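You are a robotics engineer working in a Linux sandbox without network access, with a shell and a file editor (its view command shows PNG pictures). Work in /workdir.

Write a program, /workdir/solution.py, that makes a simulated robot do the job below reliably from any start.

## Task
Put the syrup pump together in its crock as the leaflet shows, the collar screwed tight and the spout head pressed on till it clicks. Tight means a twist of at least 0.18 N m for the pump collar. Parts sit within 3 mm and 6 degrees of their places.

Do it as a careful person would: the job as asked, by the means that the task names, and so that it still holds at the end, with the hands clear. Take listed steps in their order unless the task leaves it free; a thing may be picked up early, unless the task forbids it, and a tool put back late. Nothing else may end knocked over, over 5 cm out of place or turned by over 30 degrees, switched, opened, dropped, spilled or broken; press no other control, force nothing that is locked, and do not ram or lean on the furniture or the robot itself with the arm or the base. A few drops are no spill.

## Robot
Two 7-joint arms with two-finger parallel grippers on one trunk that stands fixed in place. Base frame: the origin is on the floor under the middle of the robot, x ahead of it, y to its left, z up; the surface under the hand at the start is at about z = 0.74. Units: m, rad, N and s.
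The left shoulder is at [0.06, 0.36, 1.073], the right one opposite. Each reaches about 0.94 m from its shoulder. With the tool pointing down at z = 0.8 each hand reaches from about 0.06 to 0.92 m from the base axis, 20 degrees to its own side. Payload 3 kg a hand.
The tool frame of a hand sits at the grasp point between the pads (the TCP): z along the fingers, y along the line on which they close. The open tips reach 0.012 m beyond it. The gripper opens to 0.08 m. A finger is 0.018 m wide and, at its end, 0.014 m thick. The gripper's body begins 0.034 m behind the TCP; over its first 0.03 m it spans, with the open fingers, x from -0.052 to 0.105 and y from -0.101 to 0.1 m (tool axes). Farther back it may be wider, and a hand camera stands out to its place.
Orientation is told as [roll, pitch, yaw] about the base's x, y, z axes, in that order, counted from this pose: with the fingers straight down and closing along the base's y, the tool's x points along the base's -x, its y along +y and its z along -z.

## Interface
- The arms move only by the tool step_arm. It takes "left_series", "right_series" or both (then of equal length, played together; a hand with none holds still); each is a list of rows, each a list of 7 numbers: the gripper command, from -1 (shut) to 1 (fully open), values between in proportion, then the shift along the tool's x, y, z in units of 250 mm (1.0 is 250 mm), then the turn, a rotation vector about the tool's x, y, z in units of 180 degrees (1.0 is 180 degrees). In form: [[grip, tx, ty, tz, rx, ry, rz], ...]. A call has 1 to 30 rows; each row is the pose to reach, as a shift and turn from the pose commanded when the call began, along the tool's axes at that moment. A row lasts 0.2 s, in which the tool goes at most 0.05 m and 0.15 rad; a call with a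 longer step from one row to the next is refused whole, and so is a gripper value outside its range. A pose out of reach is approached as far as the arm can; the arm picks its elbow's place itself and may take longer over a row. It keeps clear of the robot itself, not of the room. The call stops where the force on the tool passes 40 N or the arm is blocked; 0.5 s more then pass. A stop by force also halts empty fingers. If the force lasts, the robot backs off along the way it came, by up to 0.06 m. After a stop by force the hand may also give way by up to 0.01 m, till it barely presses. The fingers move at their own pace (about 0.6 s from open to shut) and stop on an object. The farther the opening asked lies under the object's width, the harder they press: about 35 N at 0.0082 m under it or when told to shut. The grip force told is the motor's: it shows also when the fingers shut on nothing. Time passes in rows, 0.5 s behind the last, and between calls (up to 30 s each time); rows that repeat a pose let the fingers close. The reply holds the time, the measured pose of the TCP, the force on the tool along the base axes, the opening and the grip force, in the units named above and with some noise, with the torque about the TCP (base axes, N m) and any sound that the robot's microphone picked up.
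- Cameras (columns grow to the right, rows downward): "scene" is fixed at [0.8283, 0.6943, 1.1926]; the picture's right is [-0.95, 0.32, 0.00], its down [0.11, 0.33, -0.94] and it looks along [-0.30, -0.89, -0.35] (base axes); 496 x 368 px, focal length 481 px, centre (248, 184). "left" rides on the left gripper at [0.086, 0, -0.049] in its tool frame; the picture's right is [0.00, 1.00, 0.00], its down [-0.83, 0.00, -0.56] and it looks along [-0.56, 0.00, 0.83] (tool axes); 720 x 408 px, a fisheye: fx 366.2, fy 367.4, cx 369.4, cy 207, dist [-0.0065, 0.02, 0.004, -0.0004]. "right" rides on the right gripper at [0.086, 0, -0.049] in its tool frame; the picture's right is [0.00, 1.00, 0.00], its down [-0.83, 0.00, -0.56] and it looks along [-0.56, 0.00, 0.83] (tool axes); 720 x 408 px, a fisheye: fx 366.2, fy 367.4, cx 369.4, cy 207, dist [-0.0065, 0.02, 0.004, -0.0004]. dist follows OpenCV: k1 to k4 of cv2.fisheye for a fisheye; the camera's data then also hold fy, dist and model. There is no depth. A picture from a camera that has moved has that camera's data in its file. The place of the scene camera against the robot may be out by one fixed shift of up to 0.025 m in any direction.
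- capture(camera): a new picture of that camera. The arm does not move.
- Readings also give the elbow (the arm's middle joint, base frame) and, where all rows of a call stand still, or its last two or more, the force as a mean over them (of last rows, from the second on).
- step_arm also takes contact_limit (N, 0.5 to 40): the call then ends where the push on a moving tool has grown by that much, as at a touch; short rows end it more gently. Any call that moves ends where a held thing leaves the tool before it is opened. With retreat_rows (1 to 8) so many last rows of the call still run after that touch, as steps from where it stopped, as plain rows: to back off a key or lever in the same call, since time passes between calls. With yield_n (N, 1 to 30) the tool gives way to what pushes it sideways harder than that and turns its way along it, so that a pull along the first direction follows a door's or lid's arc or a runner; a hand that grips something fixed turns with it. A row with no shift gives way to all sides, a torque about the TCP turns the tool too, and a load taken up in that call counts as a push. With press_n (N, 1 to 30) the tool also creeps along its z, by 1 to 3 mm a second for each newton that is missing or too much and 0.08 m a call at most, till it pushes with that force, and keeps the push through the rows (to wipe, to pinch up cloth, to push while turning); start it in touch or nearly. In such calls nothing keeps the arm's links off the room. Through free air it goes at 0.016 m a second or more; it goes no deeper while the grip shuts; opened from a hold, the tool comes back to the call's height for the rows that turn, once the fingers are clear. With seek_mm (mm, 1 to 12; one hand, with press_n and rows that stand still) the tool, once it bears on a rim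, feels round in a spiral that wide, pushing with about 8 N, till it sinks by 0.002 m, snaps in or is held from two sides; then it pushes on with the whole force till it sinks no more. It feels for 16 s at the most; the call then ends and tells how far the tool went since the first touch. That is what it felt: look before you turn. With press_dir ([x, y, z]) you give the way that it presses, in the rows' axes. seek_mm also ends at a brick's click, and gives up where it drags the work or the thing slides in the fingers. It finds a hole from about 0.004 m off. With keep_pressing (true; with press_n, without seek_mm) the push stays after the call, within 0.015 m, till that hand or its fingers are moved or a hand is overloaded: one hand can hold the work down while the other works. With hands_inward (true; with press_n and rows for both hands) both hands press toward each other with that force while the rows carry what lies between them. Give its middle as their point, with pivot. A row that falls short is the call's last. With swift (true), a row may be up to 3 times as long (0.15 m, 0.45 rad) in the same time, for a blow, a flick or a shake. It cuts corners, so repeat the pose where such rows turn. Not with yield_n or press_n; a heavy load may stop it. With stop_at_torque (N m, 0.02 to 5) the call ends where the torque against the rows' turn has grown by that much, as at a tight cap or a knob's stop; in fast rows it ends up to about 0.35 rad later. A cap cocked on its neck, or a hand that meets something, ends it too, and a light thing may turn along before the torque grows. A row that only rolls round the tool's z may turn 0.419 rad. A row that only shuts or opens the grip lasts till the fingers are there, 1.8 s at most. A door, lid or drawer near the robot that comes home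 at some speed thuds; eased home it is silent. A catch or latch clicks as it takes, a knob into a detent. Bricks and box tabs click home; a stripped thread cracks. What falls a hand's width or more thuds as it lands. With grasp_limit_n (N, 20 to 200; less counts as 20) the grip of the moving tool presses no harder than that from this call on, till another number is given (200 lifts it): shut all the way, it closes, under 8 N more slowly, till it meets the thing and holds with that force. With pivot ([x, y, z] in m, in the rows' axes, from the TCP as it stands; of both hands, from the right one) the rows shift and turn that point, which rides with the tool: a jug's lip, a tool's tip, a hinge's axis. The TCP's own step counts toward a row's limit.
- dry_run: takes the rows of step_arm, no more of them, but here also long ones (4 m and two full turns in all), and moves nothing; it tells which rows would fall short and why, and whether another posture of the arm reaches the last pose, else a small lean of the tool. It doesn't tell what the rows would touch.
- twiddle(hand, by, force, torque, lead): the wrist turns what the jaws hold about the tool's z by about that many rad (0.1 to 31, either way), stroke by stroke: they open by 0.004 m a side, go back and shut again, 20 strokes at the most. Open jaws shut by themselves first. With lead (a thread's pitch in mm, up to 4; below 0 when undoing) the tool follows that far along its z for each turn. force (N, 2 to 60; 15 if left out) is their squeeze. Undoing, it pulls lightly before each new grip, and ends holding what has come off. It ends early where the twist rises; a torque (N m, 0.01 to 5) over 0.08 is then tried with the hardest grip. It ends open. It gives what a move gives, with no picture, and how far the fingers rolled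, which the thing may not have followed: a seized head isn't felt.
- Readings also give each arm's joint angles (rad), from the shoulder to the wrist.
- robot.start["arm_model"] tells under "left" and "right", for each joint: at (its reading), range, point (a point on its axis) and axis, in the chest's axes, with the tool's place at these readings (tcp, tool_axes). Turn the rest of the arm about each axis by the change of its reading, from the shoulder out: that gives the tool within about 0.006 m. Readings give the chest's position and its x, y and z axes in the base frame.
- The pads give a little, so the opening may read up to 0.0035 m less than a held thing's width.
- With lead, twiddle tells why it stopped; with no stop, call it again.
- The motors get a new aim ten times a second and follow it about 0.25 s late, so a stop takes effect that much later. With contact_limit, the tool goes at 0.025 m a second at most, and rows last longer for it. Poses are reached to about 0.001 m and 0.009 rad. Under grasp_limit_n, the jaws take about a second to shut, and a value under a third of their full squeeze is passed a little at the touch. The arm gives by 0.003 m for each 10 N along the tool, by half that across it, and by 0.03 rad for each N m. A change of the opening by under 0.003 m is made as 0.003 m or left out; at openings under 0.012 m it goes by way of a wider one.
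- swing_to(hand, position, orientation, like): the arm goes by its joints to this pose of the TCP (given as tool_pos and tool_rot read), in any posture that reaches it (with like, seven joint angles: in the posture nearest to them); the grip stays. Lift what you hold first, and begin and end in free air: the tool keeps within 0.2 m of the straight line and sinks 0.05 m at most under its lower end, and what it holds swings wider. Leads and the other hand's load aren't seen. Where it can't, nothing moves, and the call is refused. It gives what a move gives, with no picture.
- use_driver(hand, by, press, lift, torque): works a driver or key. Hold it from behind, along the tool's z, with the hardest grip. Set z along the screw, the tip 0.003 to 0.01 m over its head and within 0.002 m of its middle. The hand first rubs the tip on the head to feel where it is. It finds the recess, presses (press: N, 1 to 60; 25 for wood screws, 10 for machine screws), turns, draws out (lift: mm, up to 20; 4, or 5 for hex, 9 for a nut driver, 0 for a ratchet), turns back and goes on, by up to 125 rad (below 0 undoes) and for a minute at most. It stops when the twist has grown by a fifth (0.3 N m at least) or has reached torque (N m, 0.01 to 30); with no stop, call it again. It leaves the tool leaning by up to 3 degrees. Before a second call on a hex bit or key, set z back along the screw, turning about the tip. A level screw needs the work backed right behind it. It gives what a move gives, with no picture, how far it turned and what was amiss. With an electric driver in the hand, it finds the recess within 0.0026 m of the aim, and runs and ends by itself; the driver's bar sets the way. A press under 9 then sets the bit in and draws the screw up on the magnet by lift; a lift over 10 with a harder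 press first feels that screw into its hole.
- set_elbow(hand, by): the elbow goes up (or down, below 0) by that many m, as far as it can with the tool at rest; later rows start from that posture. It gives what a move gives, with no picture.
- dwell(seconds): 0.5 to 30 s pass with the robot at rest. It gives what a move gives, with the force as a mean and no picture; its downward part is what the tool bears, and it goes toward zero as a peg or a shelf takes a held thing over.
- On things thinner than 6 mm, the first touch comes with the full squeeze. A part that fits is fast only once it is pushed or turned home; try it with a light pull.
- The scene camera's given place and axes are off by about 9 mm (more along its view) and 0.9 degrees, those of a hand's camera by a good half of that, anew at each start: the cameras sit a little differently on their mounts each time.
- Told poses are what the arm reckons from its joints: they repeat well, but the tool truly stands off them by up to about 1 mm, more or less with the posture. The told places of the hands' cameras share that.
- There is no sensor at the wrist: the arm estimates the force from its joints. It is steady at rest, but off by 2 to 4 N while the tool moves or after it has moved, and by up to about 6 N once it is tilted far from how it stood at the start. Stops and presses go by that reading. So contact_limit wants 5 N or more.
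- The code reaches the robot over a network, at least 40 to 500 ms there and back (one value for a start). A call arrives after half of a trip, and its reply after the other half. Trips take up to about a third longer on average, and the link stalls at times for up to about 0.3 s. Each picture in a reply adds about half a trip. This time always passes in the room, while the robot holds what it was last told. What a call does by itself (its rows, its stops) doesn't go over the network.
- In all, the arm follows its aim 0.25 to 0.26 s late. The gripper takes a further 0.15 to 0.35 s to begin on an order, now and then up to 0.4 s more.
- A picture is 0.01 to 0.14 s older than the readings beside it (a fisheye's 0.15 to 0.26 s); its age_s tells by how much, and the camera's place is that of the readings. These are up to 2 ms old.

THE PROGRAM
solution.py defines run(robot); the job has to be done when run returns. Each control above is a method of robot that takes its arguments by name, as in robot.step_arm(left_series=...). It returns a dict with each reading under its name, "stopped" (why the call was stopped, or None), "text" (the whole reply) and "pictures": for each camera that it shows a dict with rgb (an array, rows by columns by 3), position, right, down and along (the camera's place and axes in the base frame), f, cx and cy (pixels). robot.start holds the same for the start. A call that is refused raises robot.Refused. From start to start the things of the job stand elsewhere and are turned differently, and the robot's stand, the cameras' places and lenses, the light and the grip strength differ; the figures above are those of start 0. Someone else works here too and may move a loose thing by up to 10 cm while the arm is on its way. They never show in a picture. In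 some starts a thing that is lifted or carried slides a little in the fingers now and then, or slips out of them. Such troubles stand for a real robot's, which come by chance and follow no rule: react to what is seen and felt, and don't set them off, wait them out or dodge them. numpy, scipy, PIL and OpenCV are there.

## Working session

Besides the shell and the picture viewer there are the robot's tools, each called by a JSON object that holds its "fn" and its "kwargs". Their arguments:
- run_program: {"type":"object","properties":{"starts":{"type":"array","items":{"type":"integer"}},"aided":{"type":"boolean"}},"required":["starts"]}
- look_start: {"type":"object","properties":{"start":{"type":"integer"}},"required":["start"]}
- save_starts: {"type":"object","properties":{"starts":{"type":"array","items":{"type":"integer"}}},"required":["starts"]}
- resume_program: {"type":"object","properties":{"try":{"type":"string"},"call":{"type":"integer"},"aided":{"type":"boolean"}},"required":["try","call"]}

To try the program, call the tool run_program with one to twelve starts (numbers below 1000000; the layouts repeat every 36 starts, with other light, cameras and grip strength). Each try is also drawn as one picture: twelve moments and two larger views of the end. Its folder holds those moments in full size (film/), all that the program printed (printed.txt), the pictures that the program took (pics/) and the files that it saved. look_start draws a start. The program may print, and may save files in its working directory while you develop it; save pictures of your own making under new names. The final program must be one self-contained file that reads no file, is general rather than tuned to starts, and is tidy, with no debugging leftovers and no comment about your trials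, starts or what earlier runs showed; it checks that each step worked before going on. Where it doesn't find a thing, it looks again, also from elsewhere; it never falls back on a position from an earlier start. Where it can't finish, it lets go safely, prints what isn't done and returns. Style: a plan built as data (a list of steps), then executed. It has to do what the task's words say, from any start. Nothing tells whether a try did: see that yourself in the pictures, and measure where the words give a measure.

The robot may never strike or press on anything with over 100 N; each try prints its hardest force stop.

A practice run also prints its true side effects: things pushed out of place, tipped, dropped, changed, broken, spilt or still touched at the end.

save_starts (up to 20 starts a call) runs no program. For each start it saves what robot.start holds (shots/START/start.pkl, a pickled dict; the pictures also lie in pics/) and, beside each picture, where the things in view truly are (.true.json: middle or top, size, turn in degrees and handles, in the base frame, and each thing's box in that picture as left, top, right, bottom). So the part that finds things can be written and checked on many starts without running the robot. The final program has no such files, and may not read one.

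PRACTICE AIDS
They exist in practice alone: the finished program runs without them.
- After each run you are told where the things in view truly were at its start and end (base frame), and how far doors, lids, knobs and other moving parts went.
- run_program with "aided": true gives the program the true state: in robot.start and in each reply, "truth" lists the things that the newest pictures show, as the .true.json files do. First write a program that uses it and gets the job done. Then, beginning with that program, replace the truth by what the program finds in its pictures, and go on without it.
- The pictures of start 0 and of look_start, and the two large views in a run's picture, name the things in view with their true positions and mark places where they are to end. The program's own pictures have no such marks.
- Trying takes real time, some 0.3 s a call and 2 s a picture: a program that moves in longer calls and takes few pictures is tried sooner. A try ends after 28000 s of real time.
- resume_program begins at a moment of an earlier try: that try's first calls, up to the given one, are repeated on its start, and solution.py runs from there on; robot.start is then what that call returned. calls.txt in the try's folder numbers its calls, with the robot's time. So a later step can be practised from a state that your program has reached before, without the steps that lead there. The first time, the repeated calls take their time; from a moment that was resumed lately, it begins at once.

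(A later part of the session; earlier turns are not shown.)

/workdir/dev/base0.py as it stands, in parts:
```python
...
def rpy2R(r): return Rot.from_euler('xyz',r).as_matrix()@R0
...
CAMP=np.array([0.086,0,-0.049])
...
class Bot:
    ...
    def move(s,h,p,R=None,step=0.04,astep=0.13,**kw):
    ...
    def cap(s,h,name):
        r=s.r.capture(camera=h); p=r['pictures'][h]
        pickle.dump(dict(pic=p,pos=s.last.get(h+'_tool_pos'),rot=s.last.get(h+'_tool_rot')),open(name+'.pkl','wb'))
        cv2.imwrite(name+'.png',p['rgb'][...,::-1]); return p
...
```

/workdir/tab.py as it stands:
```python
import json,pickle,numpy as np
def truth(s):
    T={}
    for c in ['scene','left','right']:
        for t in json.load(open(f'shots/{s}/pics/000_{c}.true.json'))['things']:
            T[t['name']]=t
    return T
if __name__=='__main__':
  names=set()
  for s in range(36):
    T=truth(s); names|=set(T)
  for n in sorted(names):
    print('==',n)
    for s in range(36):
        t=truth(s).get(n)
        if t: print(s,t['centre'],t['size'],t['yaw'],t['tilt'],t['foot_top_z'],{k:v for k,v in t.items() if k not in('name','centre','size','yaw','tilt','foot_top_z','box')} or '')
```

{"fn": "run_program", "kwargs": {"starts": [4], "aided": true}}

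```text
start 4: the program ran to its end; ended at 87 s after 59 calls; force stops 2, the hardest at 352 N; side effects: none; picture: runs/005_start4/film.png
truly, at the start (base frame, m): neck seal middle [0.489, 0.115, 0.759], turned -79.0 degrees; pump barrel middle [0.47, 0.351, 0.796], turned 50.0 degrees; valve ball middle [0.524, -0.119, 0.748], turned -144.0 degrees; pump spring middle [0.581, -0.089, 0.765], turned 151.0 degrees; pump plunger middle [0.411, 0.086, 0.779], turned -30.0 degrees; portion ring middle [0.451, -0.214, 0.747], turned -31.0 degrees; pump collar middle [0.428, 0.009, 0.752], turned -13.0 degrees; spout head middle [0.544, -0.242, 0.755], turned -88.0 degrees; drying block middle [0.57, 0.205, 0.765], turned -90.0 degrees; valve rest middle [0.483, 0.146, 0.75], turned -79.0 degrees; syrup crock middle [0.55, 0.0, 0.809], turned -90.0 degrees; hopper seal middle [0.508, 0.516, 0.747], turned -90.0 degrees; teal muesli card middle [0.412, 0.515, 0.771], turned -90.0 degrees; syrup pump leaflet middle [0.854, 0.028, 0.873], turned -83.0 degrees; hopper lid middle [0.626, 0.558, 0.754], turned -90.0 degrees; orange granola card middle [0.368, 0.515, 0.771], turned -90.0 degrees
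truly, at the end (base frame, m): neck seal middle [0.489, 0.115, 0.759], turned -79.0 degrees; pump barrel middle [0.47, 0.351, 0.796], turned 50.0 degrees; valve ball middle [0.524, -0.119, 0.748], turned -144.0 degrees; pump spring middle [0.581, -0.089, 0.765], turned 151.0 degrees; pump plunger middle [0.411, 0.086, 0.779], turned -30.0 degrees; portion ring middle [0.451, -0.214, 0.747], turned -31.0 degrees; pump collar middle [0.428, 0.009, 0.752], turned -13.0 degrees; spout head middle [0.544, -0.242, 0.755], turned -88.0 degrees; syrup crock middle [0.55, 0.0, 0.809], turned -90.0 degrees; valve rest middle [0.483, 0.146, 0.75], turned -79.0 degrees; drying block middle [0.57, 0.205, 0.765], turned -90.0 degrees; syrup pump leaflet middle [0.854, 0.028, 0.873], turned -83.0 degrees; teal muesli card middle [0.412, 0.515, 0.771], turned -90.0 degrees; orange granola card middle [0.368, 0.515, 0.771], turned -90.0 degrees; card holder middle [0.39, 0.515, 0.751], turned -90.0 degrees; hopper seal middle [0.508, 0.516, 0.747], turned -90.0 degrees
'foot_top_z': [0.74, 0.819]}, {'name': 'portion ring', 'centre': [0.451, -0.214, 0.747], 'size': [0.026, 0.026, 0.015], 'yaw': -31.0, 'tilt': 0, 'foot_top_z': [0.74, 0.755]}, {'name': 'pump collar', 'centre': [0.428, 0.009, 0.752], 'size': [0.055, 0.055, 0.024], 'yaw': -13.0, 'tilt': 0, 'foot_top_z': [0.74, 0.764]}, {'name': 'spout head', 'centre': [0.544, -0.242, 0.755], 'size': [0.036, 0.092, 0.031], 'yaw': -88.0, 'tilt': 0, 'foot_top_z': [0.74, 0.771]}, {'name': 'drying block', 'centre': [0.57, 0.205, 0.765], 'size': [0.17, 0.06, 0.05], 'yaw': -90.0, 'tilt': 0, 'foot_top_z': [0.74, 0.79]}, {'name': 'valve rest', 'centre': [0.483, 0.146, 0.75], 'size': [0.12, 0.05, 0.021], 'yaw': -79.0, 'tilt': 0, 'foot_top_z': [0.74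, 0.761]}, {'name': 'syrup crock', 'centre': [0.55, 0.0, 0.809], 'size': [0.112, 0.112, 0.138], 'yaw': -90.0, 'tilt': 0, 'foot_top_z': [0.74, 0.878]}, {'name': 'hopper seal', 'centre': [0.508, 0.516, 0.747], 'size': [0.058, 0.058, 0.015], 'yaw': -90.0, 'tilt': 0, 'foot_top_z': [0.74, 0.755]}, {'name': 'teal muesli card', 'centre': [0.412, 0.515, 0.771], 'size': [0.053, 0.003, 0.052], 'yaw': -90.0, 'tilt': 0, 'foot_top_z': [0.745, 0.797]}, {'name': 'syrup pump leaflet', 'centre': [0.854, 0.028, 0.873], 'size': [0.42, 0.193, 0.265], 'yaw': -83.0, 'tilt': 0, 'foot_top_z': [0.74, 1.005]}, {'name': 'hopper lid', 'centre': [0.626, 0.558, 0.754], 'size': [0.091, 0.091, 0.029], 'yaw': -90.0, 'tilt': 0, 'foot_top_z': [0.74, 0.769]}, {'name': 'orange granola card', 'centre': [0.368, 0.515, 0.771], 'size': [0.053, 0.003, 0.052], 'yaw': -90.0, 'tilt': 0, 'foot_top_z': [0.745, 0.797]}]
barrel side None [0.3948, 0.3508, 0.889]
barrel top None [0.5091, 0.3517, 0.8991]
seal top stopped in row 4 (left hand): the force on the tool passed its limit at 352 N (the readings are from after the stop); the commanded pose is now the measured one [0.5073, 0.0928, 0.8271]
plunger side None [0.3811, 0.1237, 0.8566]
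plunger top None [0.4255, 0.0632, 0.8404]
crock side None [0.5013, 0.0002, 0.9484]
crock top None [0.592, -0.0006, 0.8933]
crock mid None [0.5629, 0.0007, 0.9291]
collar top stopped in row 4 (right hand): the force on the tool passed its limit at 101 N (the readings are from after the stop); the commanded pose is now the measured one [0.4375, 0.0377, 0.843]
ring top None [0.4869, -0.2143, 0.7804]
ring side None [0.4351, -0.2136, 0.8115]
spout top None [0.5786, -0.2417, 0.8032]
spout side None [0.5374, -0.2742, 0.8311]
spring side None [0.5238, -0.1063, 0.869]
```

```bash
cd /workdir; cat > dev/sheet.py <<'E'
import sys
from PIL import Image, ImageDraw
def sheet(files,out,nc=2,crop=None,scale=1,rot=True):
    ims=[]
    for f in files:
        im=Image.open(f).convert('RGB')
        if crop: im=im.crop(crop)
        if rot: im=im.rotate(180)
        if scale!=1: im=im.resize((int(im.width*scale),int(im.height*scale)),Image.BICUBIC)
        ImageDraw.Draw(im).text((3,3),f.split('/')[-1],fill=(255,0,255))
        ims.append(im)
    w=max(i.width for i in ims);h=max(i.height for i in ims)
    S=Image.new('RGB',(w*nc,h*((len(ims)+nc-1)//nc)))
    for k,i in enumerate(ims): S.paste(i,((k%nc)*w,(k//nc)*h))
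    S.save(out)
E
python3 - <<'E'
import sys; sys.path.insert(0,'dev')
from sheet import sheet
d='runs/005_start4/'
sheet([d+n+'.png' for n in 'barrel_side barrel_top plunger_side plunger_top crock_side crock_top'.split()],'pics/a.png',3,(210,37,530,397),2)
sheet([d+n+'.png' for n in 'seal_top ring_top ring_side spout_top spout_side spring_side'.split()],'pics/b.png',3,(210,37,530,397),2)
E
```

```text
(no output)
```

View /workdir/pics/a.png

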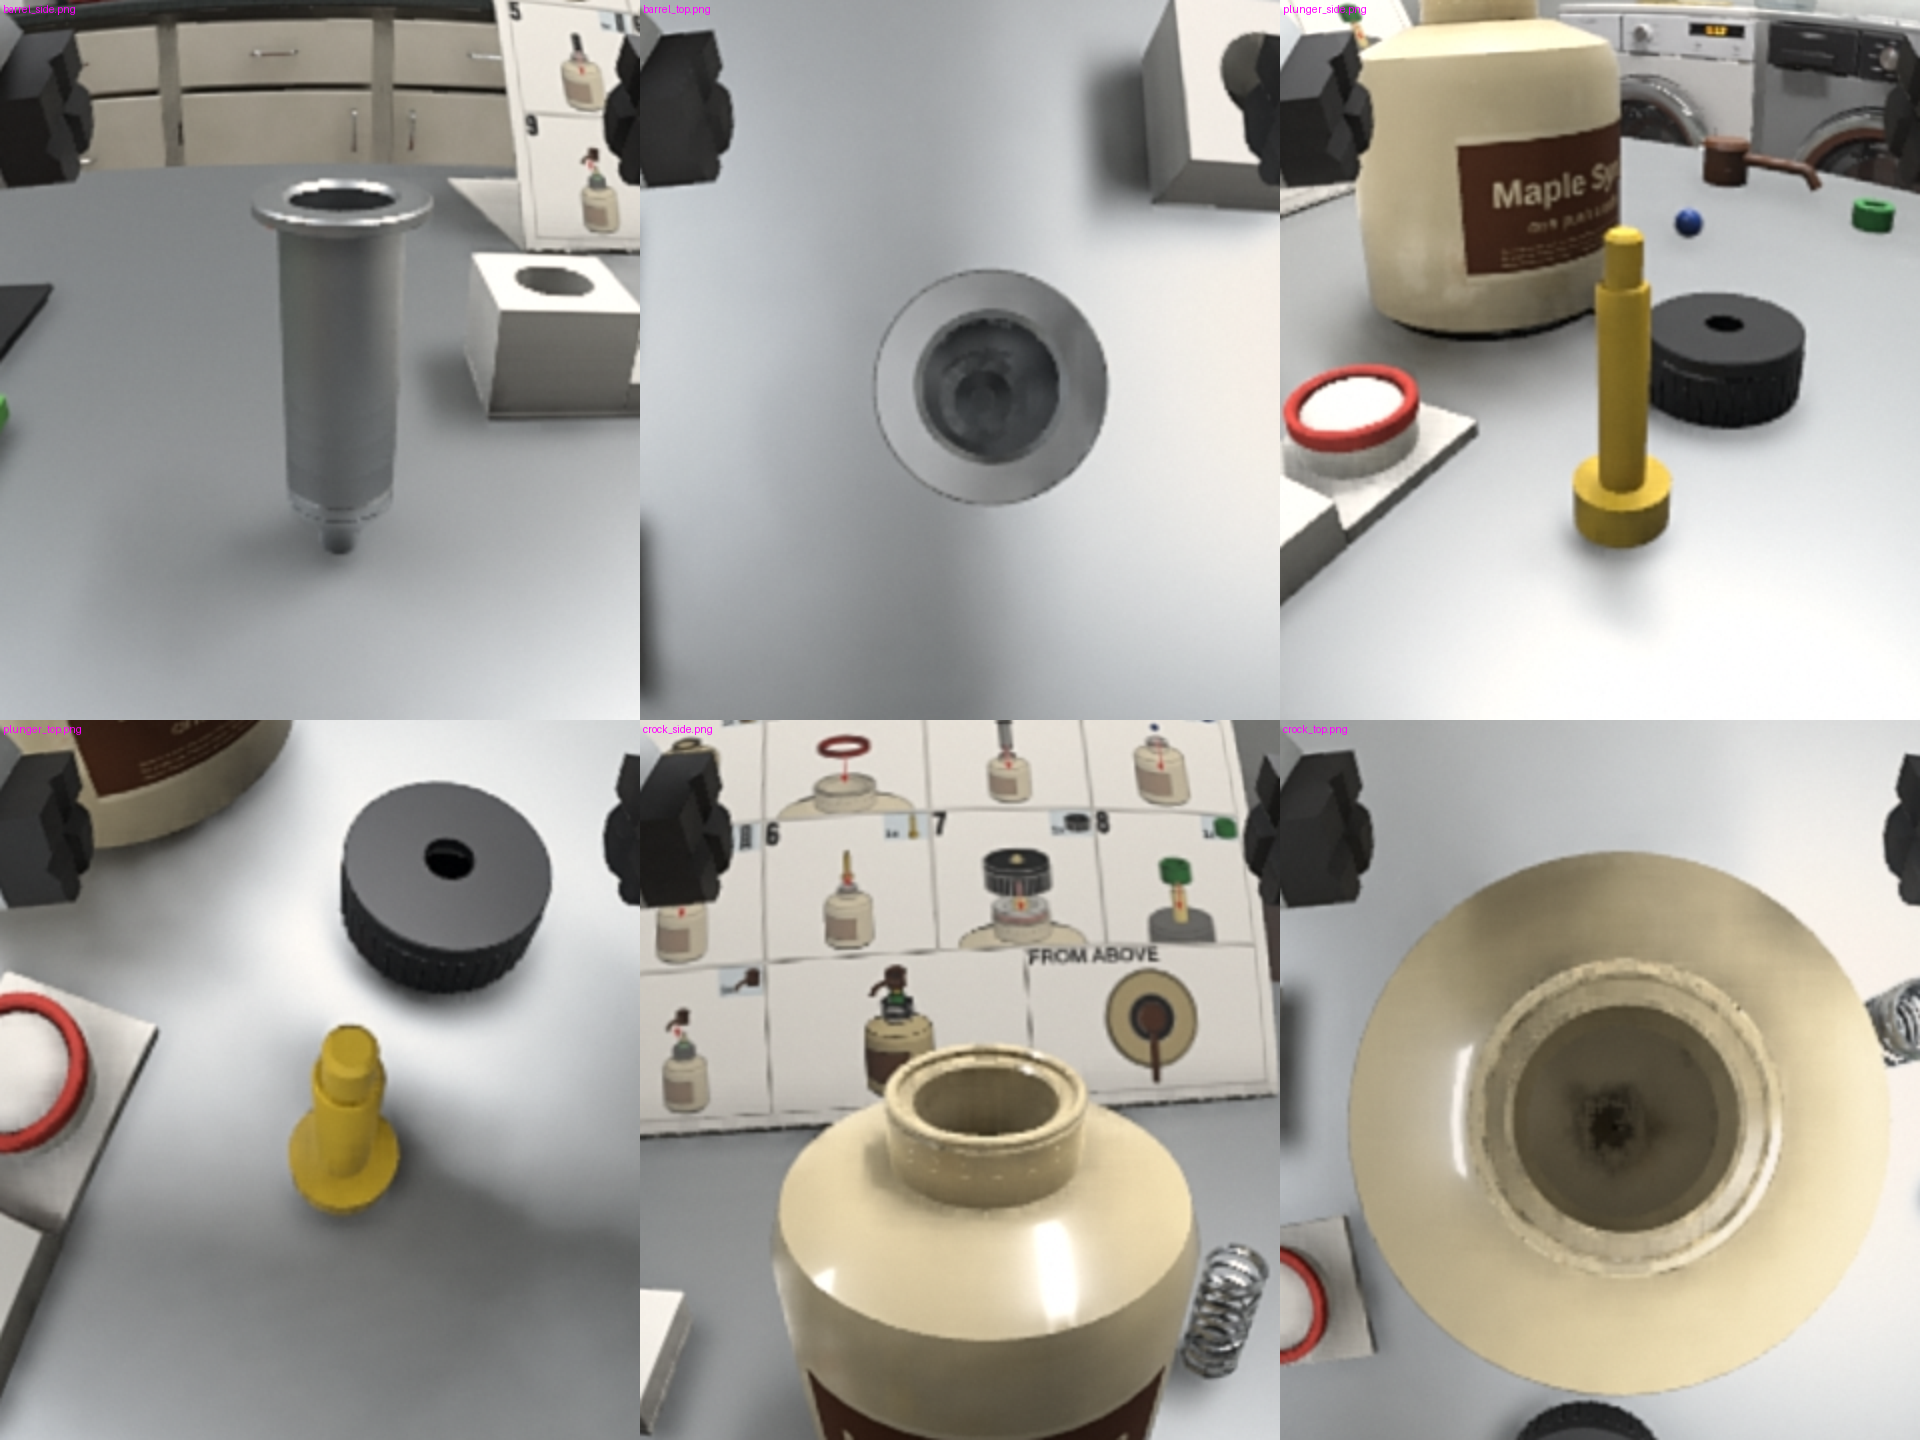

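View /workdir/pics/b.png

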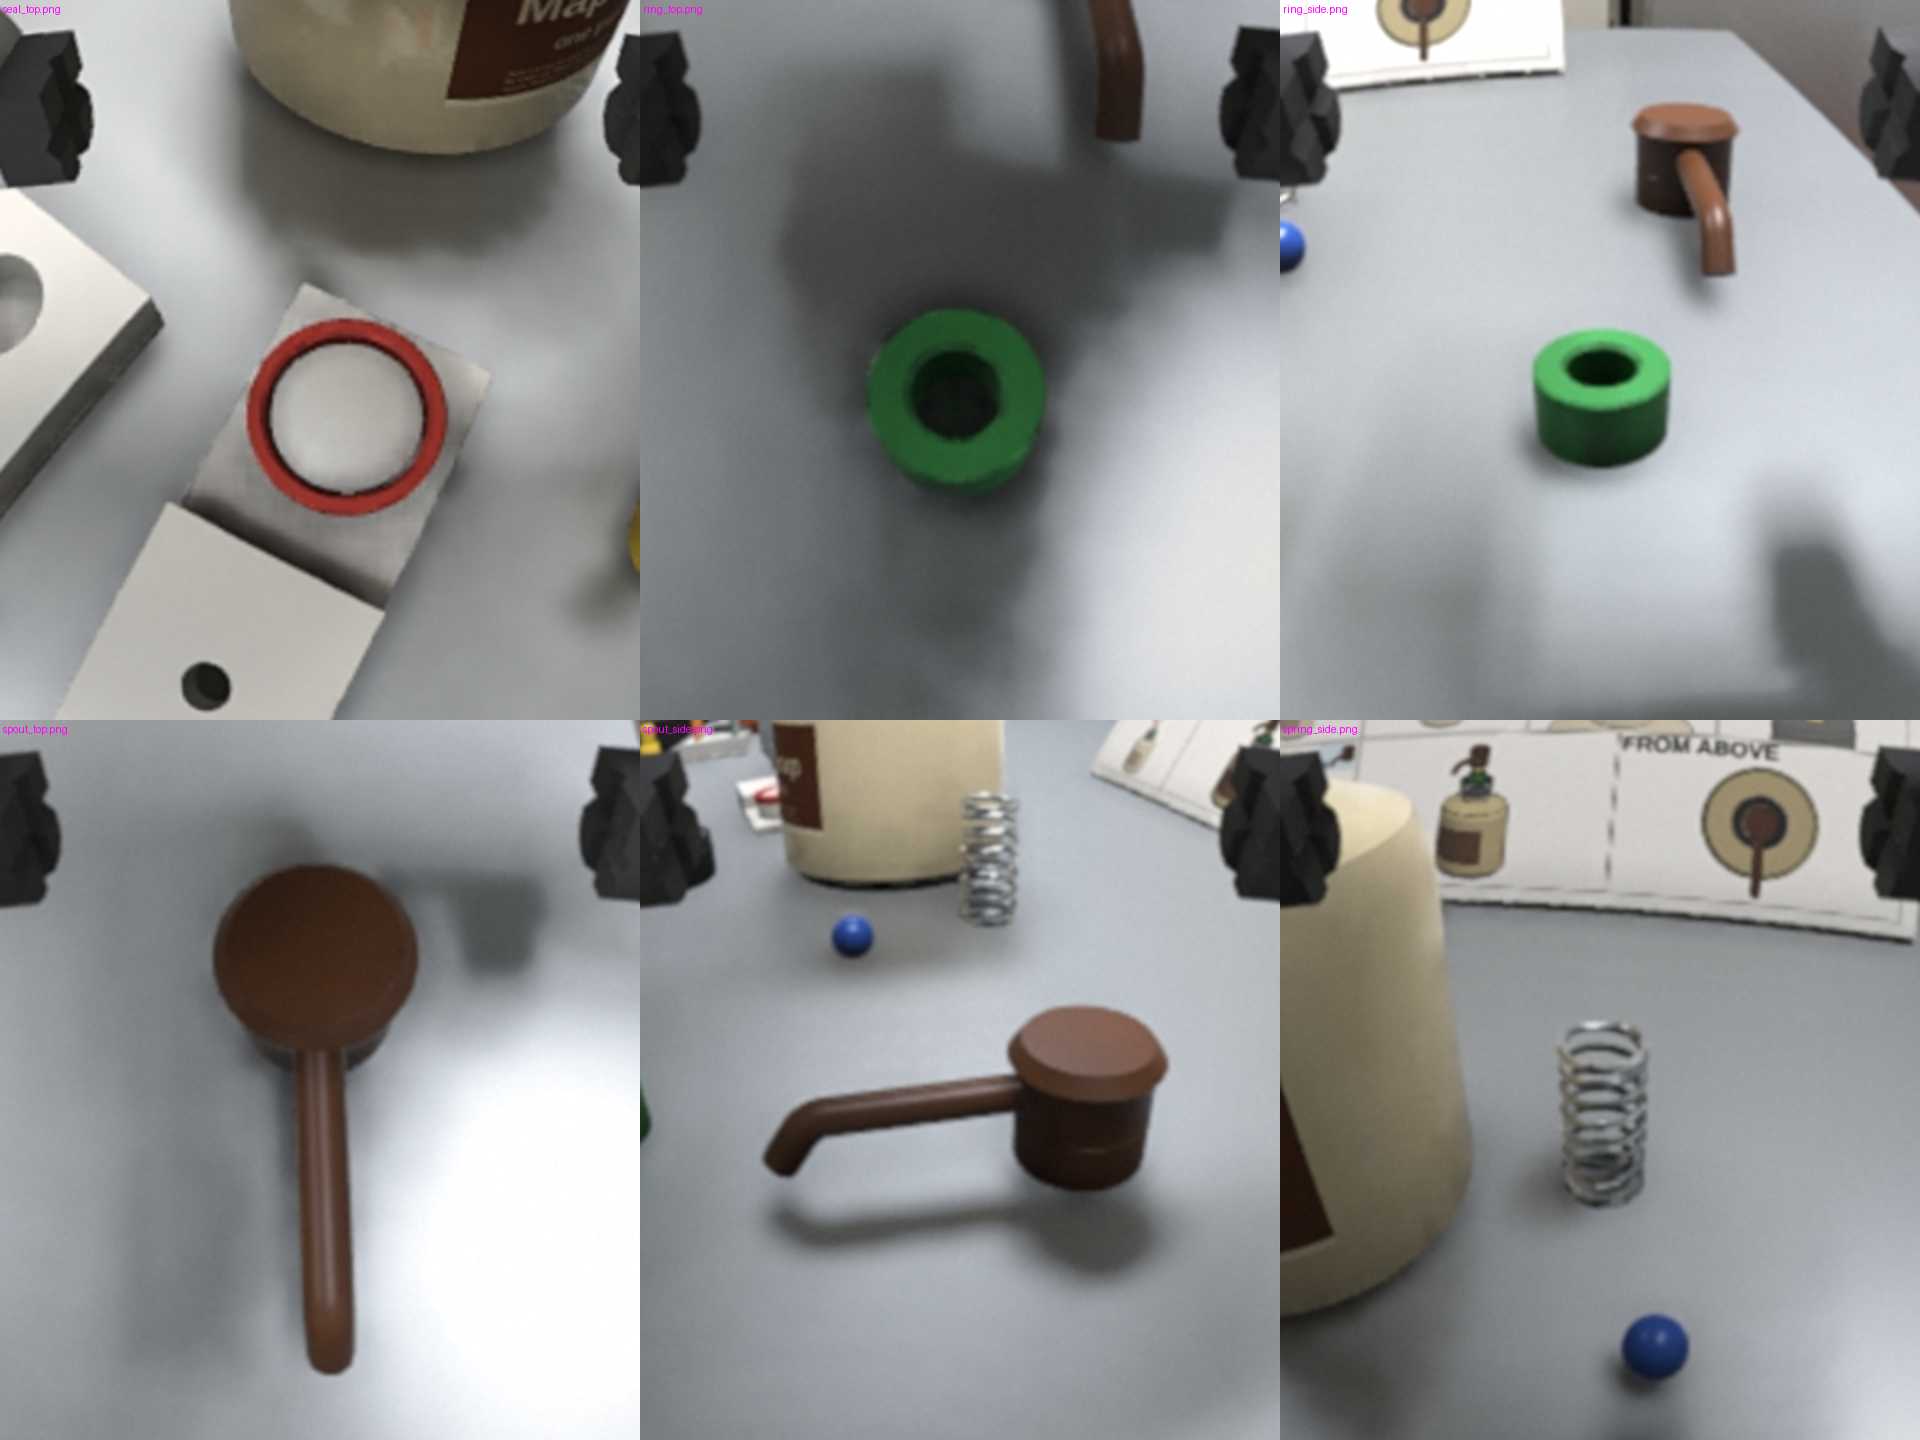

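```bash
cd /workdir; python3 - <<'E'
from tab import truth
import numpy as np
N={'neck seal':0.768,'pump barrel':0.852,'valve ball':0.753,'pump spring':0.785,'pump plunger':0.81,'pump collar':0.76,'portion ring':0.756,'spout head':0.765}
def mintilt(p):
    best=99,0
    for sy in (0.36,-0.36):
        r=np.hypot(p[0]-0.06,p[1]-sy); dz=p[2]-1.073
        for th in range(0,90):
            t=np.radians(th)
            wr=r-0.207*np.sin(t)-0.088*np.cos(t); wz=dz+0.207*np.cos(t)-0.088*np.sin(t)
            if np.hypot(wr,wz)<0.7150: 
                best=min(best,(th,sy)); break
    return best[0]
for s in range(36):
    T=truth(s); c=np.array(T['syrup crock']['centre'])
    o=[]
    for n,z in N.items():
        p=np.array(T[n]['centre']); 
        o.append(f"{mintilt([p[0],p[1],z]):2d}/{np.hypot(*(p-c)[:2])*1000:3.0f}")
    print(f'{s:2d}','  '.join(o))
print([n[-6:] for n in N])
E
cat dev/base0.py > solution.py; cat >> solution.py <<'E'
def run(robot):
    b=Bot(robot)
    b.move('left',[0.5,0.3,1.2])
    b.move('right',[0.45,-0.3,1.15])
    # right camera looks horizontally at the left hand
    R=rpy2R([0,-0.97,np.pi/2]); c=np.array([0.5,-0.15,1.12])
    b.move('right',c-R@CAMP,R); print(b.last['text'])
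    for k,(yaw,g) in enumerate([(0,1),(-np.pi/2,1),(-np.pi/2,-1),(np.pi/2,0)]):
        b.grip['left']=g
        b.move('left',[0.5,0.15,1.07],rpy2R([0,0,yaw])); robot.dwell(seconds=1); print(b.last['left_tool_pos'],b.last['left_tool_rot'],b.last['stopped']); b.cap('right',f'hand{k}'); b.cap('left',f'own{k}')
    for k,(yaw,g) in enumerate([(0,0),(np.pi/2,0)]):
        b.grip['left']=g
        b.move('left',[0.5,0.08,1.12],rpy2R([0,0,yaw])); robot.dwell(seconds=1); print(b.last['left_tool_pos'],b.last['left_tool_rot'],b.last['stopped']); b.cap('right',f'hand{k+4}')
    r=robot.dry_run(left_series=[[0,0,0,0,0,0,0],[0,-2,0,0,0,0,0]]); print(r)
E
```

```text
 0  0/172  30/301   0/233   0/279   0/143   0/118   0/160   0/235
 1  0/152   6/393   0/208   0/296   0/150   0/224   0/132   0/194
 2  0/156   0/149  13/352   0/358   0/139   0/144   0/164   0/258
 3  0/145   0/280   6/321   0/102   0/139   0/164   0/177   0/251
 4  0/130   0/360   0/122   0/ 94   0/163   0/122   0/236   0/242
 5  0/175   0/308   0/ 86   1/203   0/144   0/242   0/228   0/192
 6  0/182   0/138   0/248   0/206   0/179   0/157   0/148   0/147
 7  0/130   0/278   0/216   0/297   0/152   0/234   0/139   0/161
 8  0/169  28/355   0/303   0/ 92   0/118   0/193   0/103   0/151
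 9  0/206   0/198   0/133   0/366   0/123   0/264   0/126   0/127
10  0/174   0/396  14/327   0/137   0/118   0/175   0/236   0/136
11  0/163   0/392   0/326   0/358   0/110   0/197   0/258   0/267
12  0/213   6/332   0/206   0/232   0/104   0/147   0/145   0/165
13  0/130  37/283   0/240  40/339   0/242   0/152   0/164   0/179
14  0/183  13/370   0/229   0/241   0/160   0/266   0/169   0/165
15  0/150  14/235   0/326  24/289   0/ 96   0/131   0/122   0/227
16  0/148   0/153   0/286   0/182   0/122   0/237   0/100   0/131
17  0/229   0/201   0/135   0/238   0/318   0/244   0/194   0/261
18  0/199   0/348   0/103   0/284   0/151   0/177   0/231   0/265
19  0/195   0/104  25/218   0/178   0/280   0/213   0/107   0/275
20  0/170  23/305   0/338   0/102   0/204   0/239   0/ 98   0/253
21  0/233   0/358   0/198   0/154   0/104   0/221   0/156   0/226
22  0/163   0/313  29/271   0/344   0/150   0/191   0/122   0/162
23  0/175   9/379   0/ 87   0/110   0/196   0/276   0/186   0/238
24  0/177   0/ 99   2/160   0/133   0/154   0/126   0/199   0/204
25  0/215   0/206   0/121   0/128   0/188   0/157   0/172   0/226
26  0/187   0/137   0/224   0/161   0/101   0/261   0/195   0/243
27  0/219   0/180   0/149   0/330   0/267   0/282   0/327   0/254
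28  0/189   0/154   0/121   0/307   0/201   0/252  12/150   0/243
29  0/223   0/331   0/101   0/104   0/218   0/180   0/238   0/183
30  0/181  20/269   0/205   0/157   0/362   0/227   0/138   0/146
31  0/176   0/198   0/190   0/282   0/123   0/185   0/118   0/206
32  0/192   0/304   0/119   0/124   0/123   0/207   0/157   0/173
33  0/140   0/142   0/204   0/188   0/138   0/263   0/110   0/150
34  0/206   0/341   0/ 86   0/130   0/334   0/244   0/122   0/182
35  0/192   0/110   0/317  10/182   0/127   0/121   0/148   0/235
['k seal', 'barrel', 'e ball', 'spring', 'lunger', 'collar', 'n ring', 't head']
```

{"fn": "run_program", "kwargs": {"starts": [4]}}

```text
start 4: the program ran to its end; ended at 41 s after 26 calls; force stops 0; side effects: none; picture: runs/006_start4/film.png
truly, at the start (base frame, m): neck seal middle [0.489, 0.115, 0.759], turned -79.0 degrees; pump barrel middle [0.47, 0.351, 0.796], turned 50.0 degrees; valve ball middle [0.524, -0.119, 0.748], turned -144.0 degrees; pump spring middle [0.581, -0.089, 0.765], turned 151.0 degrees; pump plunger middle [0.411, 0.086, 0.779], turned -30.0 degrees; portion ring middle [0.451, -0.214, 0.747], turned -31.0 degrees; pump collar middle [0.428, 0.009, 0.752], turned -13.0 degrees; spout head middle [0.544, -0.242, 0.755], turned -88.0 degrees; drying block middle [0.57, 0.205, 0.765], turned -90.0 degrees; valve rest middle [0.483, 0.146, 0.75], turned -79.0 degrees; syrup crock middle [0.55, 0.0, 0.809], turned -90.0 degrees; hopper seal middle [0.508, 0.516, 0.747], turned -90.0 degrees; teal muesli card middle [0.412, 0.515, 0.771], turned -90.0 degrees; syrup pump leaflet middle [0.854, 0.028, 0.873], turned -83.0 degrees; hopper lid middle [0.626, 0.558, 0.754], turned -90.0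 degrees; orange granola card middle [0.368, 0.515, 0.771], turned -90.0 degrees
truly, at the end (base frame, m): neck seal middle [0.489, 0.115, 0.759], turned -79.0 degrees; pump barrel middle [0.47, 0.351, 0.796], turned 50.0 degrees; valve ball middle [0.524, -0.119, 0.748], turned -144.0 degrees; pump spring middle [0.581, -0.089, 0.765], turned 151.0 degrees; pump plunger middle [0.411, 0.086, 0.779], turned -30.0 degrees; portion ring middle [0.451, -0.214, 0.747], turned -31.0 degrees; pump collar middle [0.428, 0.009, 0.752], turned -13.0 degrees; spout head middle [0.544, -0.242, 0.755], turned -88.0 degrees; syrup crock middle [0.55, 0.0, 0.809], turned -90.0 degrees; valve rest middle [0.483, 0.146, 0.75], turned -79.0 degrees; drying block middle [0.57, 0.205, 0.765], turned -90.0 degrees
clock: 7.0
left_tool_pos: [0.4996, 0.301, 1.1998]
left_tool_rot: [0.0, 0.0, -0.002]
left_wrist_force: [1.2, 0.9, -1.2]
left_moment: [0.03, 0.01, 0.13]
left_opening: 0.0799
left_gripper_force: 0.1
left_joint angles: [0.113, -0.37, 0.017, 2.128, 0.005, 1.384, 0.127]
left_elbow: [0.0229, 0.3631, 1.3972]
right_tool_pos: [0.4999, -0.0605, 1.1636]
right_tool_rot: [0.005, -0.972, 1.567]
right_wrist_force: [-2.4, 1.5, 1.1]
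right_moment: [-0.02, -0.19, -0.39]
right_opening: 0.0799
right_gripper_force: 0.1
right_joint angles: [0.88, -0.284, -0.454, 2.311, 1.019, 0.911, -1.745]
right_elbow: [0.0768, -0.397, 1.3969]
right joints allow a turn about the tool's z of: [3.84, -1.92]
chest position: [0.0002, 0.0003, 1.0729]
chest axes: [[1.0, 0.0001, -0.0001], [-0.0001, 1.0, -0.0002], [0.0001, 0.0002, 1.0]]
[0.5006, 0.1496, 1.0706] [0.0, 0.0, -0.002] None
[0.4996, 0.1491, 1.0692] [-0.002, 0.0, -1.569] None
[0.5005, 0.1507, 1.0704] [-0.002, 0.0, -1.568] None
[0.4995, 0.1499, 1.0701] [-0.007, -0.002, 1.571] None
[0.4997, 0.08, 1.1199] [0.0, 0.005, -0.002] None
[0.5009, 0.0811, 1.1205] [0.002, 0.002, 1.576] None
{'stopped': None, 'text': 'every row is in reach', 'every row is in reach': '', 'pictures': {}}
```

```bash
cd /workdir; python3 - <<'E'
import sys; sys.path.insert(0,'dev')
from sheet import sheet
d='runs/006_start4/'
sheet([d+f'hand{n}.png' for n in range(6)],'pics/a.png',3,(160,0,580,408),1.5)
sheet([d+f'own{n}.png' for n in (0,2,3)],'pics/b.png',1,(0,250,720,408),2)
E
```

```text
(no output)
```

View /workdir/pics/a.png

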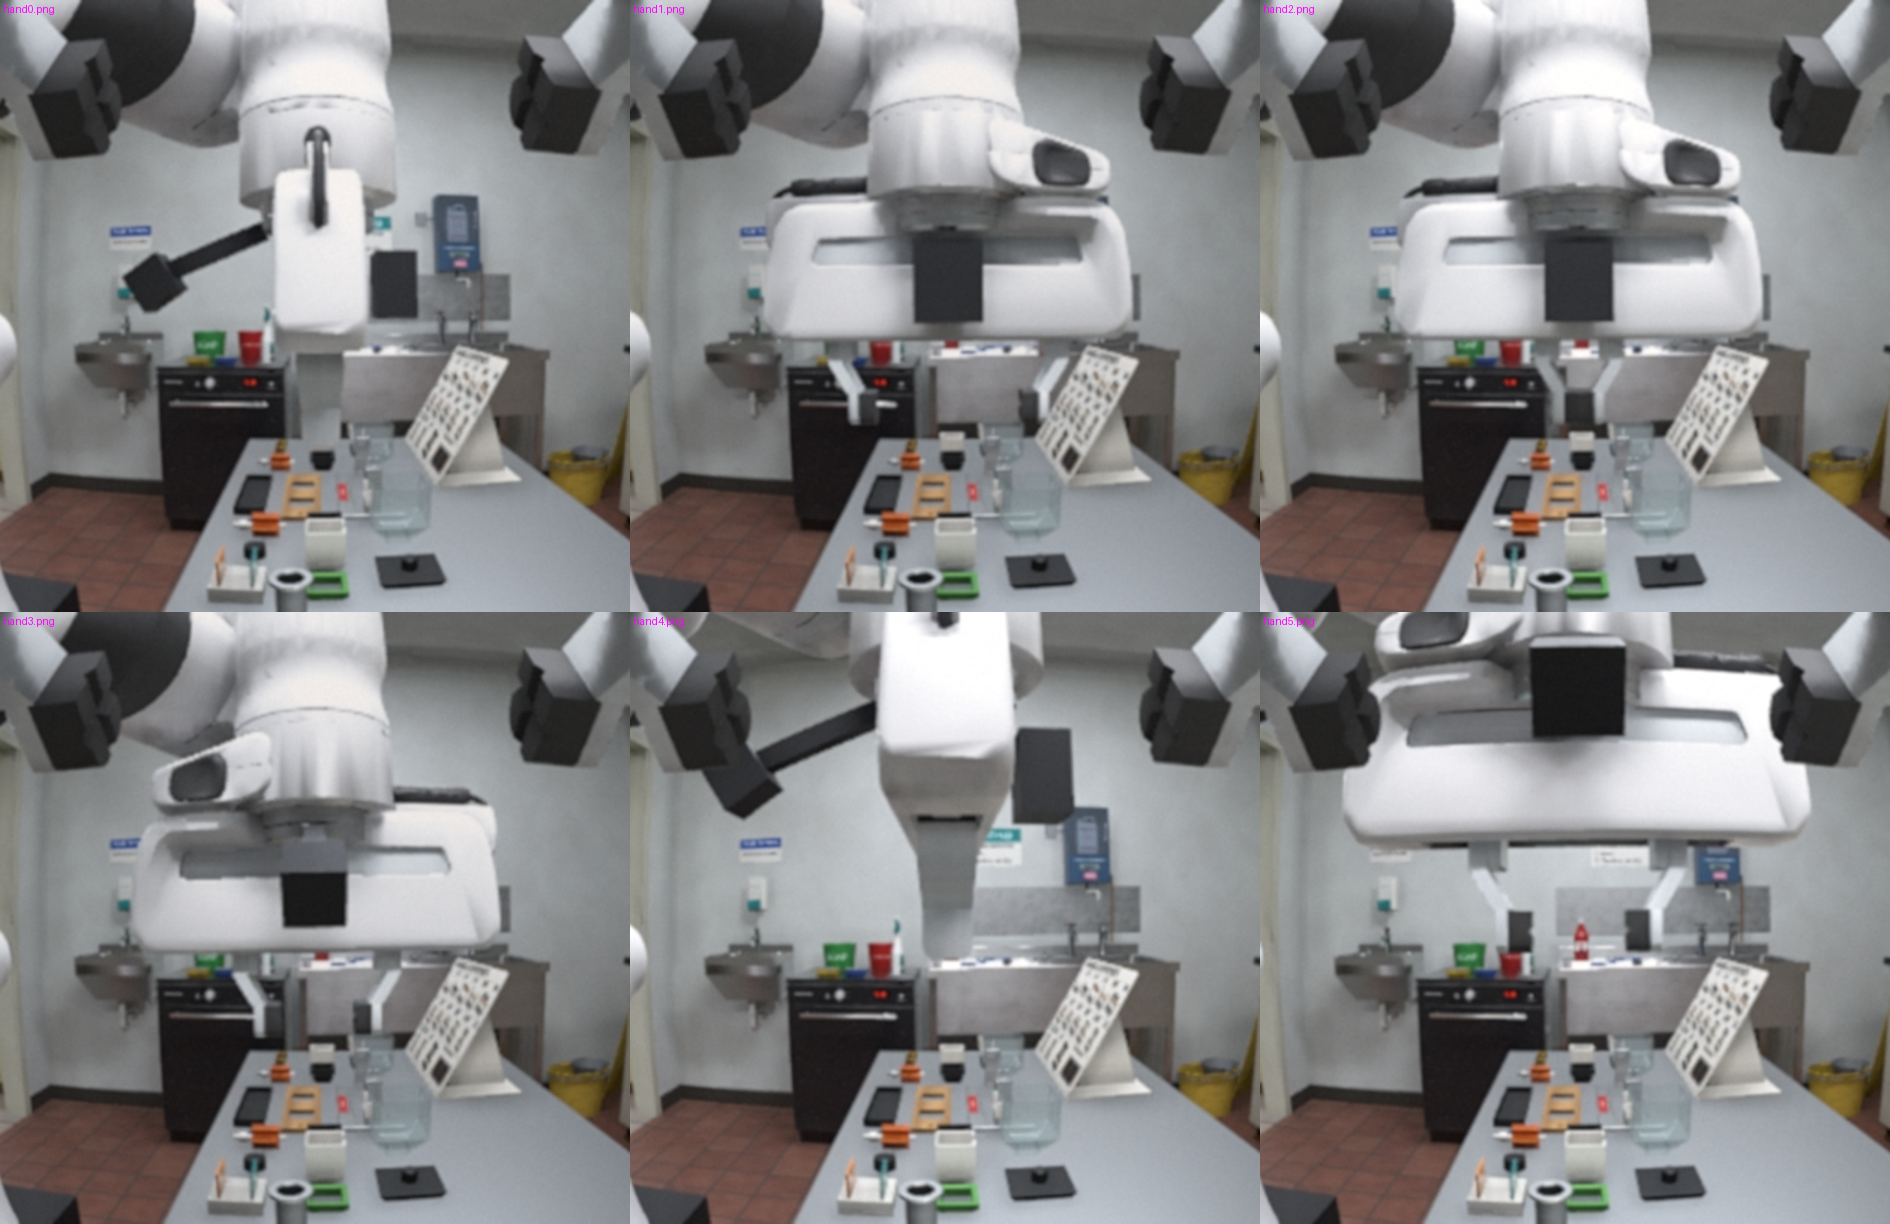

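View /workdir/pics/b.png

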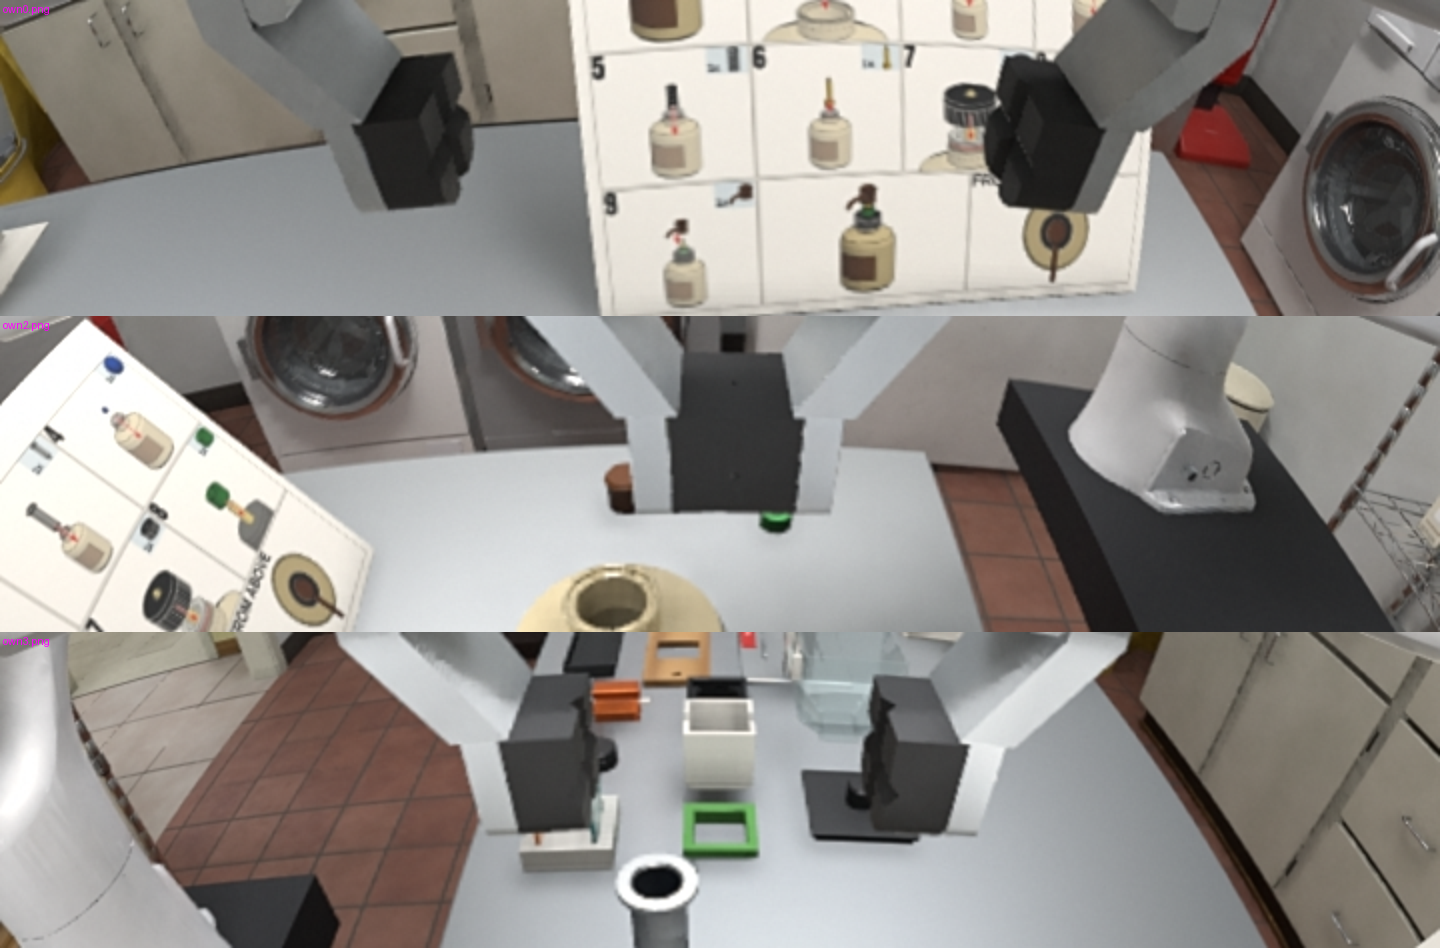

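```bash
cd /workdir; cat > dev/base1.py <<'E'
import numpy as np, cv2, pickle
from scipy.spatial.transform import Rotation as Rot
np.set_printoptions(precision=4,suppress=True,linewidth=200)
R0=np.diag([-1.,1.,-1.])
def rpy2R(r): return Rot.from_euler('xyz',r).as_matrix()@R0
def R2rpy(R): return Rot.from_matrix(R@R0).as_euler('xyz')
CAMP=np.array([0.086,0,-0.049])
CAMA=np.array([-0.5627,0,0.8267])
class Bot:
    def __init__(s,robot):
        s.r=robot; s.last=robot.start
        if 'left_tool_pos' not in s.last or 'right_tool_pos' not in s.last: s.last=robot.dwell(seconds=0.5)
        s.grip={h:(1. if s.last[h+'_gripper_force']<3 else -1.) for h in('left','right')}
        s.cmd={h:s.pose(h) for h in('left','right')}
    def pose(s,h): return np.array(s.last[h+'_tool_pos']),rpy2R(s.last[h+'_tool_rot'])
    def say(s,h,tag=''):
        L=s.last
        extra=[l for l in L['text'].split('\n') if not l.startswith(('left','right','clock','chest'))]
        print(f"[{L['clock']:.1f}] {tag} p={L[h+'_tool_pos']} r={L[h+'_tool_rot']} F={L[h+'_wrist_force']} M={L[h+'_moment']} w={L[h+'_opening']} g={L[h+'_gripper_force']}",*extra)
    def move(s,h,p,R=None,step=0.04,astep=0.13,hold=0,**kw):
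        p=np.array(p,float)
        for _ in range(6):
            p0,R0_=s.cmd[h]
            R_=R0_ if R is None else R
            d=R0_.T@(p-p0); w=Rot.from_matrix(R0_.T@R_).as_rotvec()
            n=max(1,int(np.ceil(max(np.linalg.norm(d)/step,np.linalg.norm(w)/astep))))
            m=min(n,30)
            rows=[[s.grip[h],*(d*k/n/0.25),*(w*k/n/np.pi)] for k in range(1,m+1)]
            rows=(rows+[rows[-1]]*hold)[:30]
            s.last=s.r.step_arm(**{h+'_series':rows},**kw)
            s.cmd[h]=(p0+(p-p0)*m/n,R0_@Rot.from_rotvec(w*m/n).as_matrix())
            if s.last['stopped'] or 'press_n' in kw or 'yield_n' in kw: s.cmd[h]=s.pose(h)
            if n<=30 or s.last['stopped']: break
        return s.last
    def rel(s,h,d,**kw): return s.move(h,s.cmd[h][0]+np.array(d),**kw)
    def fine(s,h,p,R):
        q,Q=s.pose(h); c,C=s.cmd[h]
        return s.move(h,c+np.array(p)-q,R@Q.T@C)
    def jaw(s,h,w,n=4,**kw):
        s.grip[h]=float(np.clip(w/0.04-1,-1,1))
        s.last=s.r.step_arm(**{h+'_series':[[s.grip[h],0,0,0,0,0,0]]*n},**kw)
    def cap(s,h,name,names=()):
        r=s.r.capture(camera=h); p=r['pictures'][h]
        L=s.last
        pickle.dump(dict(pic=p,hand=h,pos=L.get(h+'_tool_pos'),rot=L.get(h+'_tool_rot'),w=L.get(h+'_opening'),q=L.get(h+'_joint angles'),truth=r.get('truth')),open(name+'.pkl','wb'))
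        cv2.imwrite(name+'.png',p['rgb'][...,::-1])
        for t in r.get('truth',[]):
            if any(n in t['name'] for n in names): print('   truth',name,t['name'],t['centre'],'tilt',t['tilt'],'yaw',t['yaw'],t['foot_top_z'],t['size'])
        return p
    def look(s,h,target,dist,pitch=0.,yaw=0.):
        R=rpy2R([0,pitch,yaw]); c=np.array(target)-dist*(R@CAMA)
        return s.move(h,c-R@CAMP,R)
    def watch(s,h,target,dist,az,el):
        """camera of h at distance dist from target, looking along azimuth az, el below the horizon"""
        return s.look(h,target,dist,pitch=el-0.973,yaw=az)
E
cat dev/base1.py > solution.py; cat >> solution.py <<'E'
def run(robot):
    b=Bot(robot); h='left'
    C=np.array([0.55,0,0.878])
    b.move('right',[0.5,-0.3,1.05]); b.watch('right',C+[0,0,0.02],0.24,np.pi/2,0.3); b.say('right','watch')
    print(robot.capture(camera='right')['text'])
    b.cap('right','neck0')
    R=rpy2R([0,0,-0.9])
    S=np.array([0.489,0.115,0.762])
    b.move(h,[*S[:2],0.95],R); b.say(h,'over')
    b.jaw(h,0.06); b.say(h,'jaw')
    b.move(h,[*S[:2],0.80],R); b.say(h,'low'); b.cap(h,'seal0',['neck'])
    for i in range(3):
        b.fine(h,[*S[:2],0.80],R); b.say(h,'fine'); print(b.cmd[h][0])
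    for i in range(4):
        b.rel(h,[0.0003,0,0]); b.say(h,'0.3mm')
    b.move(h,[*S[:2],0.762+0.012-0.003],R); b.say(h,'down'); b.fine(h,[*S[:2],0.771],R); b.say(h,'fine');b.cap(h,'seal1',['neck'])
    for w in (0.046,0.042,0.039):
        b.jaw(h,w); b.say(h,f'jaw {w}'); b.cap(h,f'seal_{int(w*1000)}',['neck'])
    b.rel(h,[0,0,0.02],step=0.005); b.say(h,'lift'); b.cap(h,'seal2',['neck'])
    b.move(h,[*S[:2],0.93],R); b.move(h,[*C[:2],0.93],R); b.fine(h,[*C[:2],0.93],R); b.say(h,'over crock'); b.cap(h,'seal3',['neck']); b.cap('right','neck1',['neck'])
    b.move(h,[*C[:2],0.90],R); b.fine(h,[*C[:2],0.90],R); b.say(h,'near');  b.cap(h,'seal4',['neck'])
    b.move(h,[*C[:2],0.885],R,step=0.001,contact_limit=6); b.say(h,'touch'); b.cap(h,'seal5',['neck']); b.cap('right','neck2',['neck'])
    b.jaw(h,0.055); b.say(h,'open'); b.move(h,[*C[:2],0.93],R);b.cap(h,'seal6',['neck']); b.cap('right','neck3',['neck'])
E
```

```text
(no output)
```

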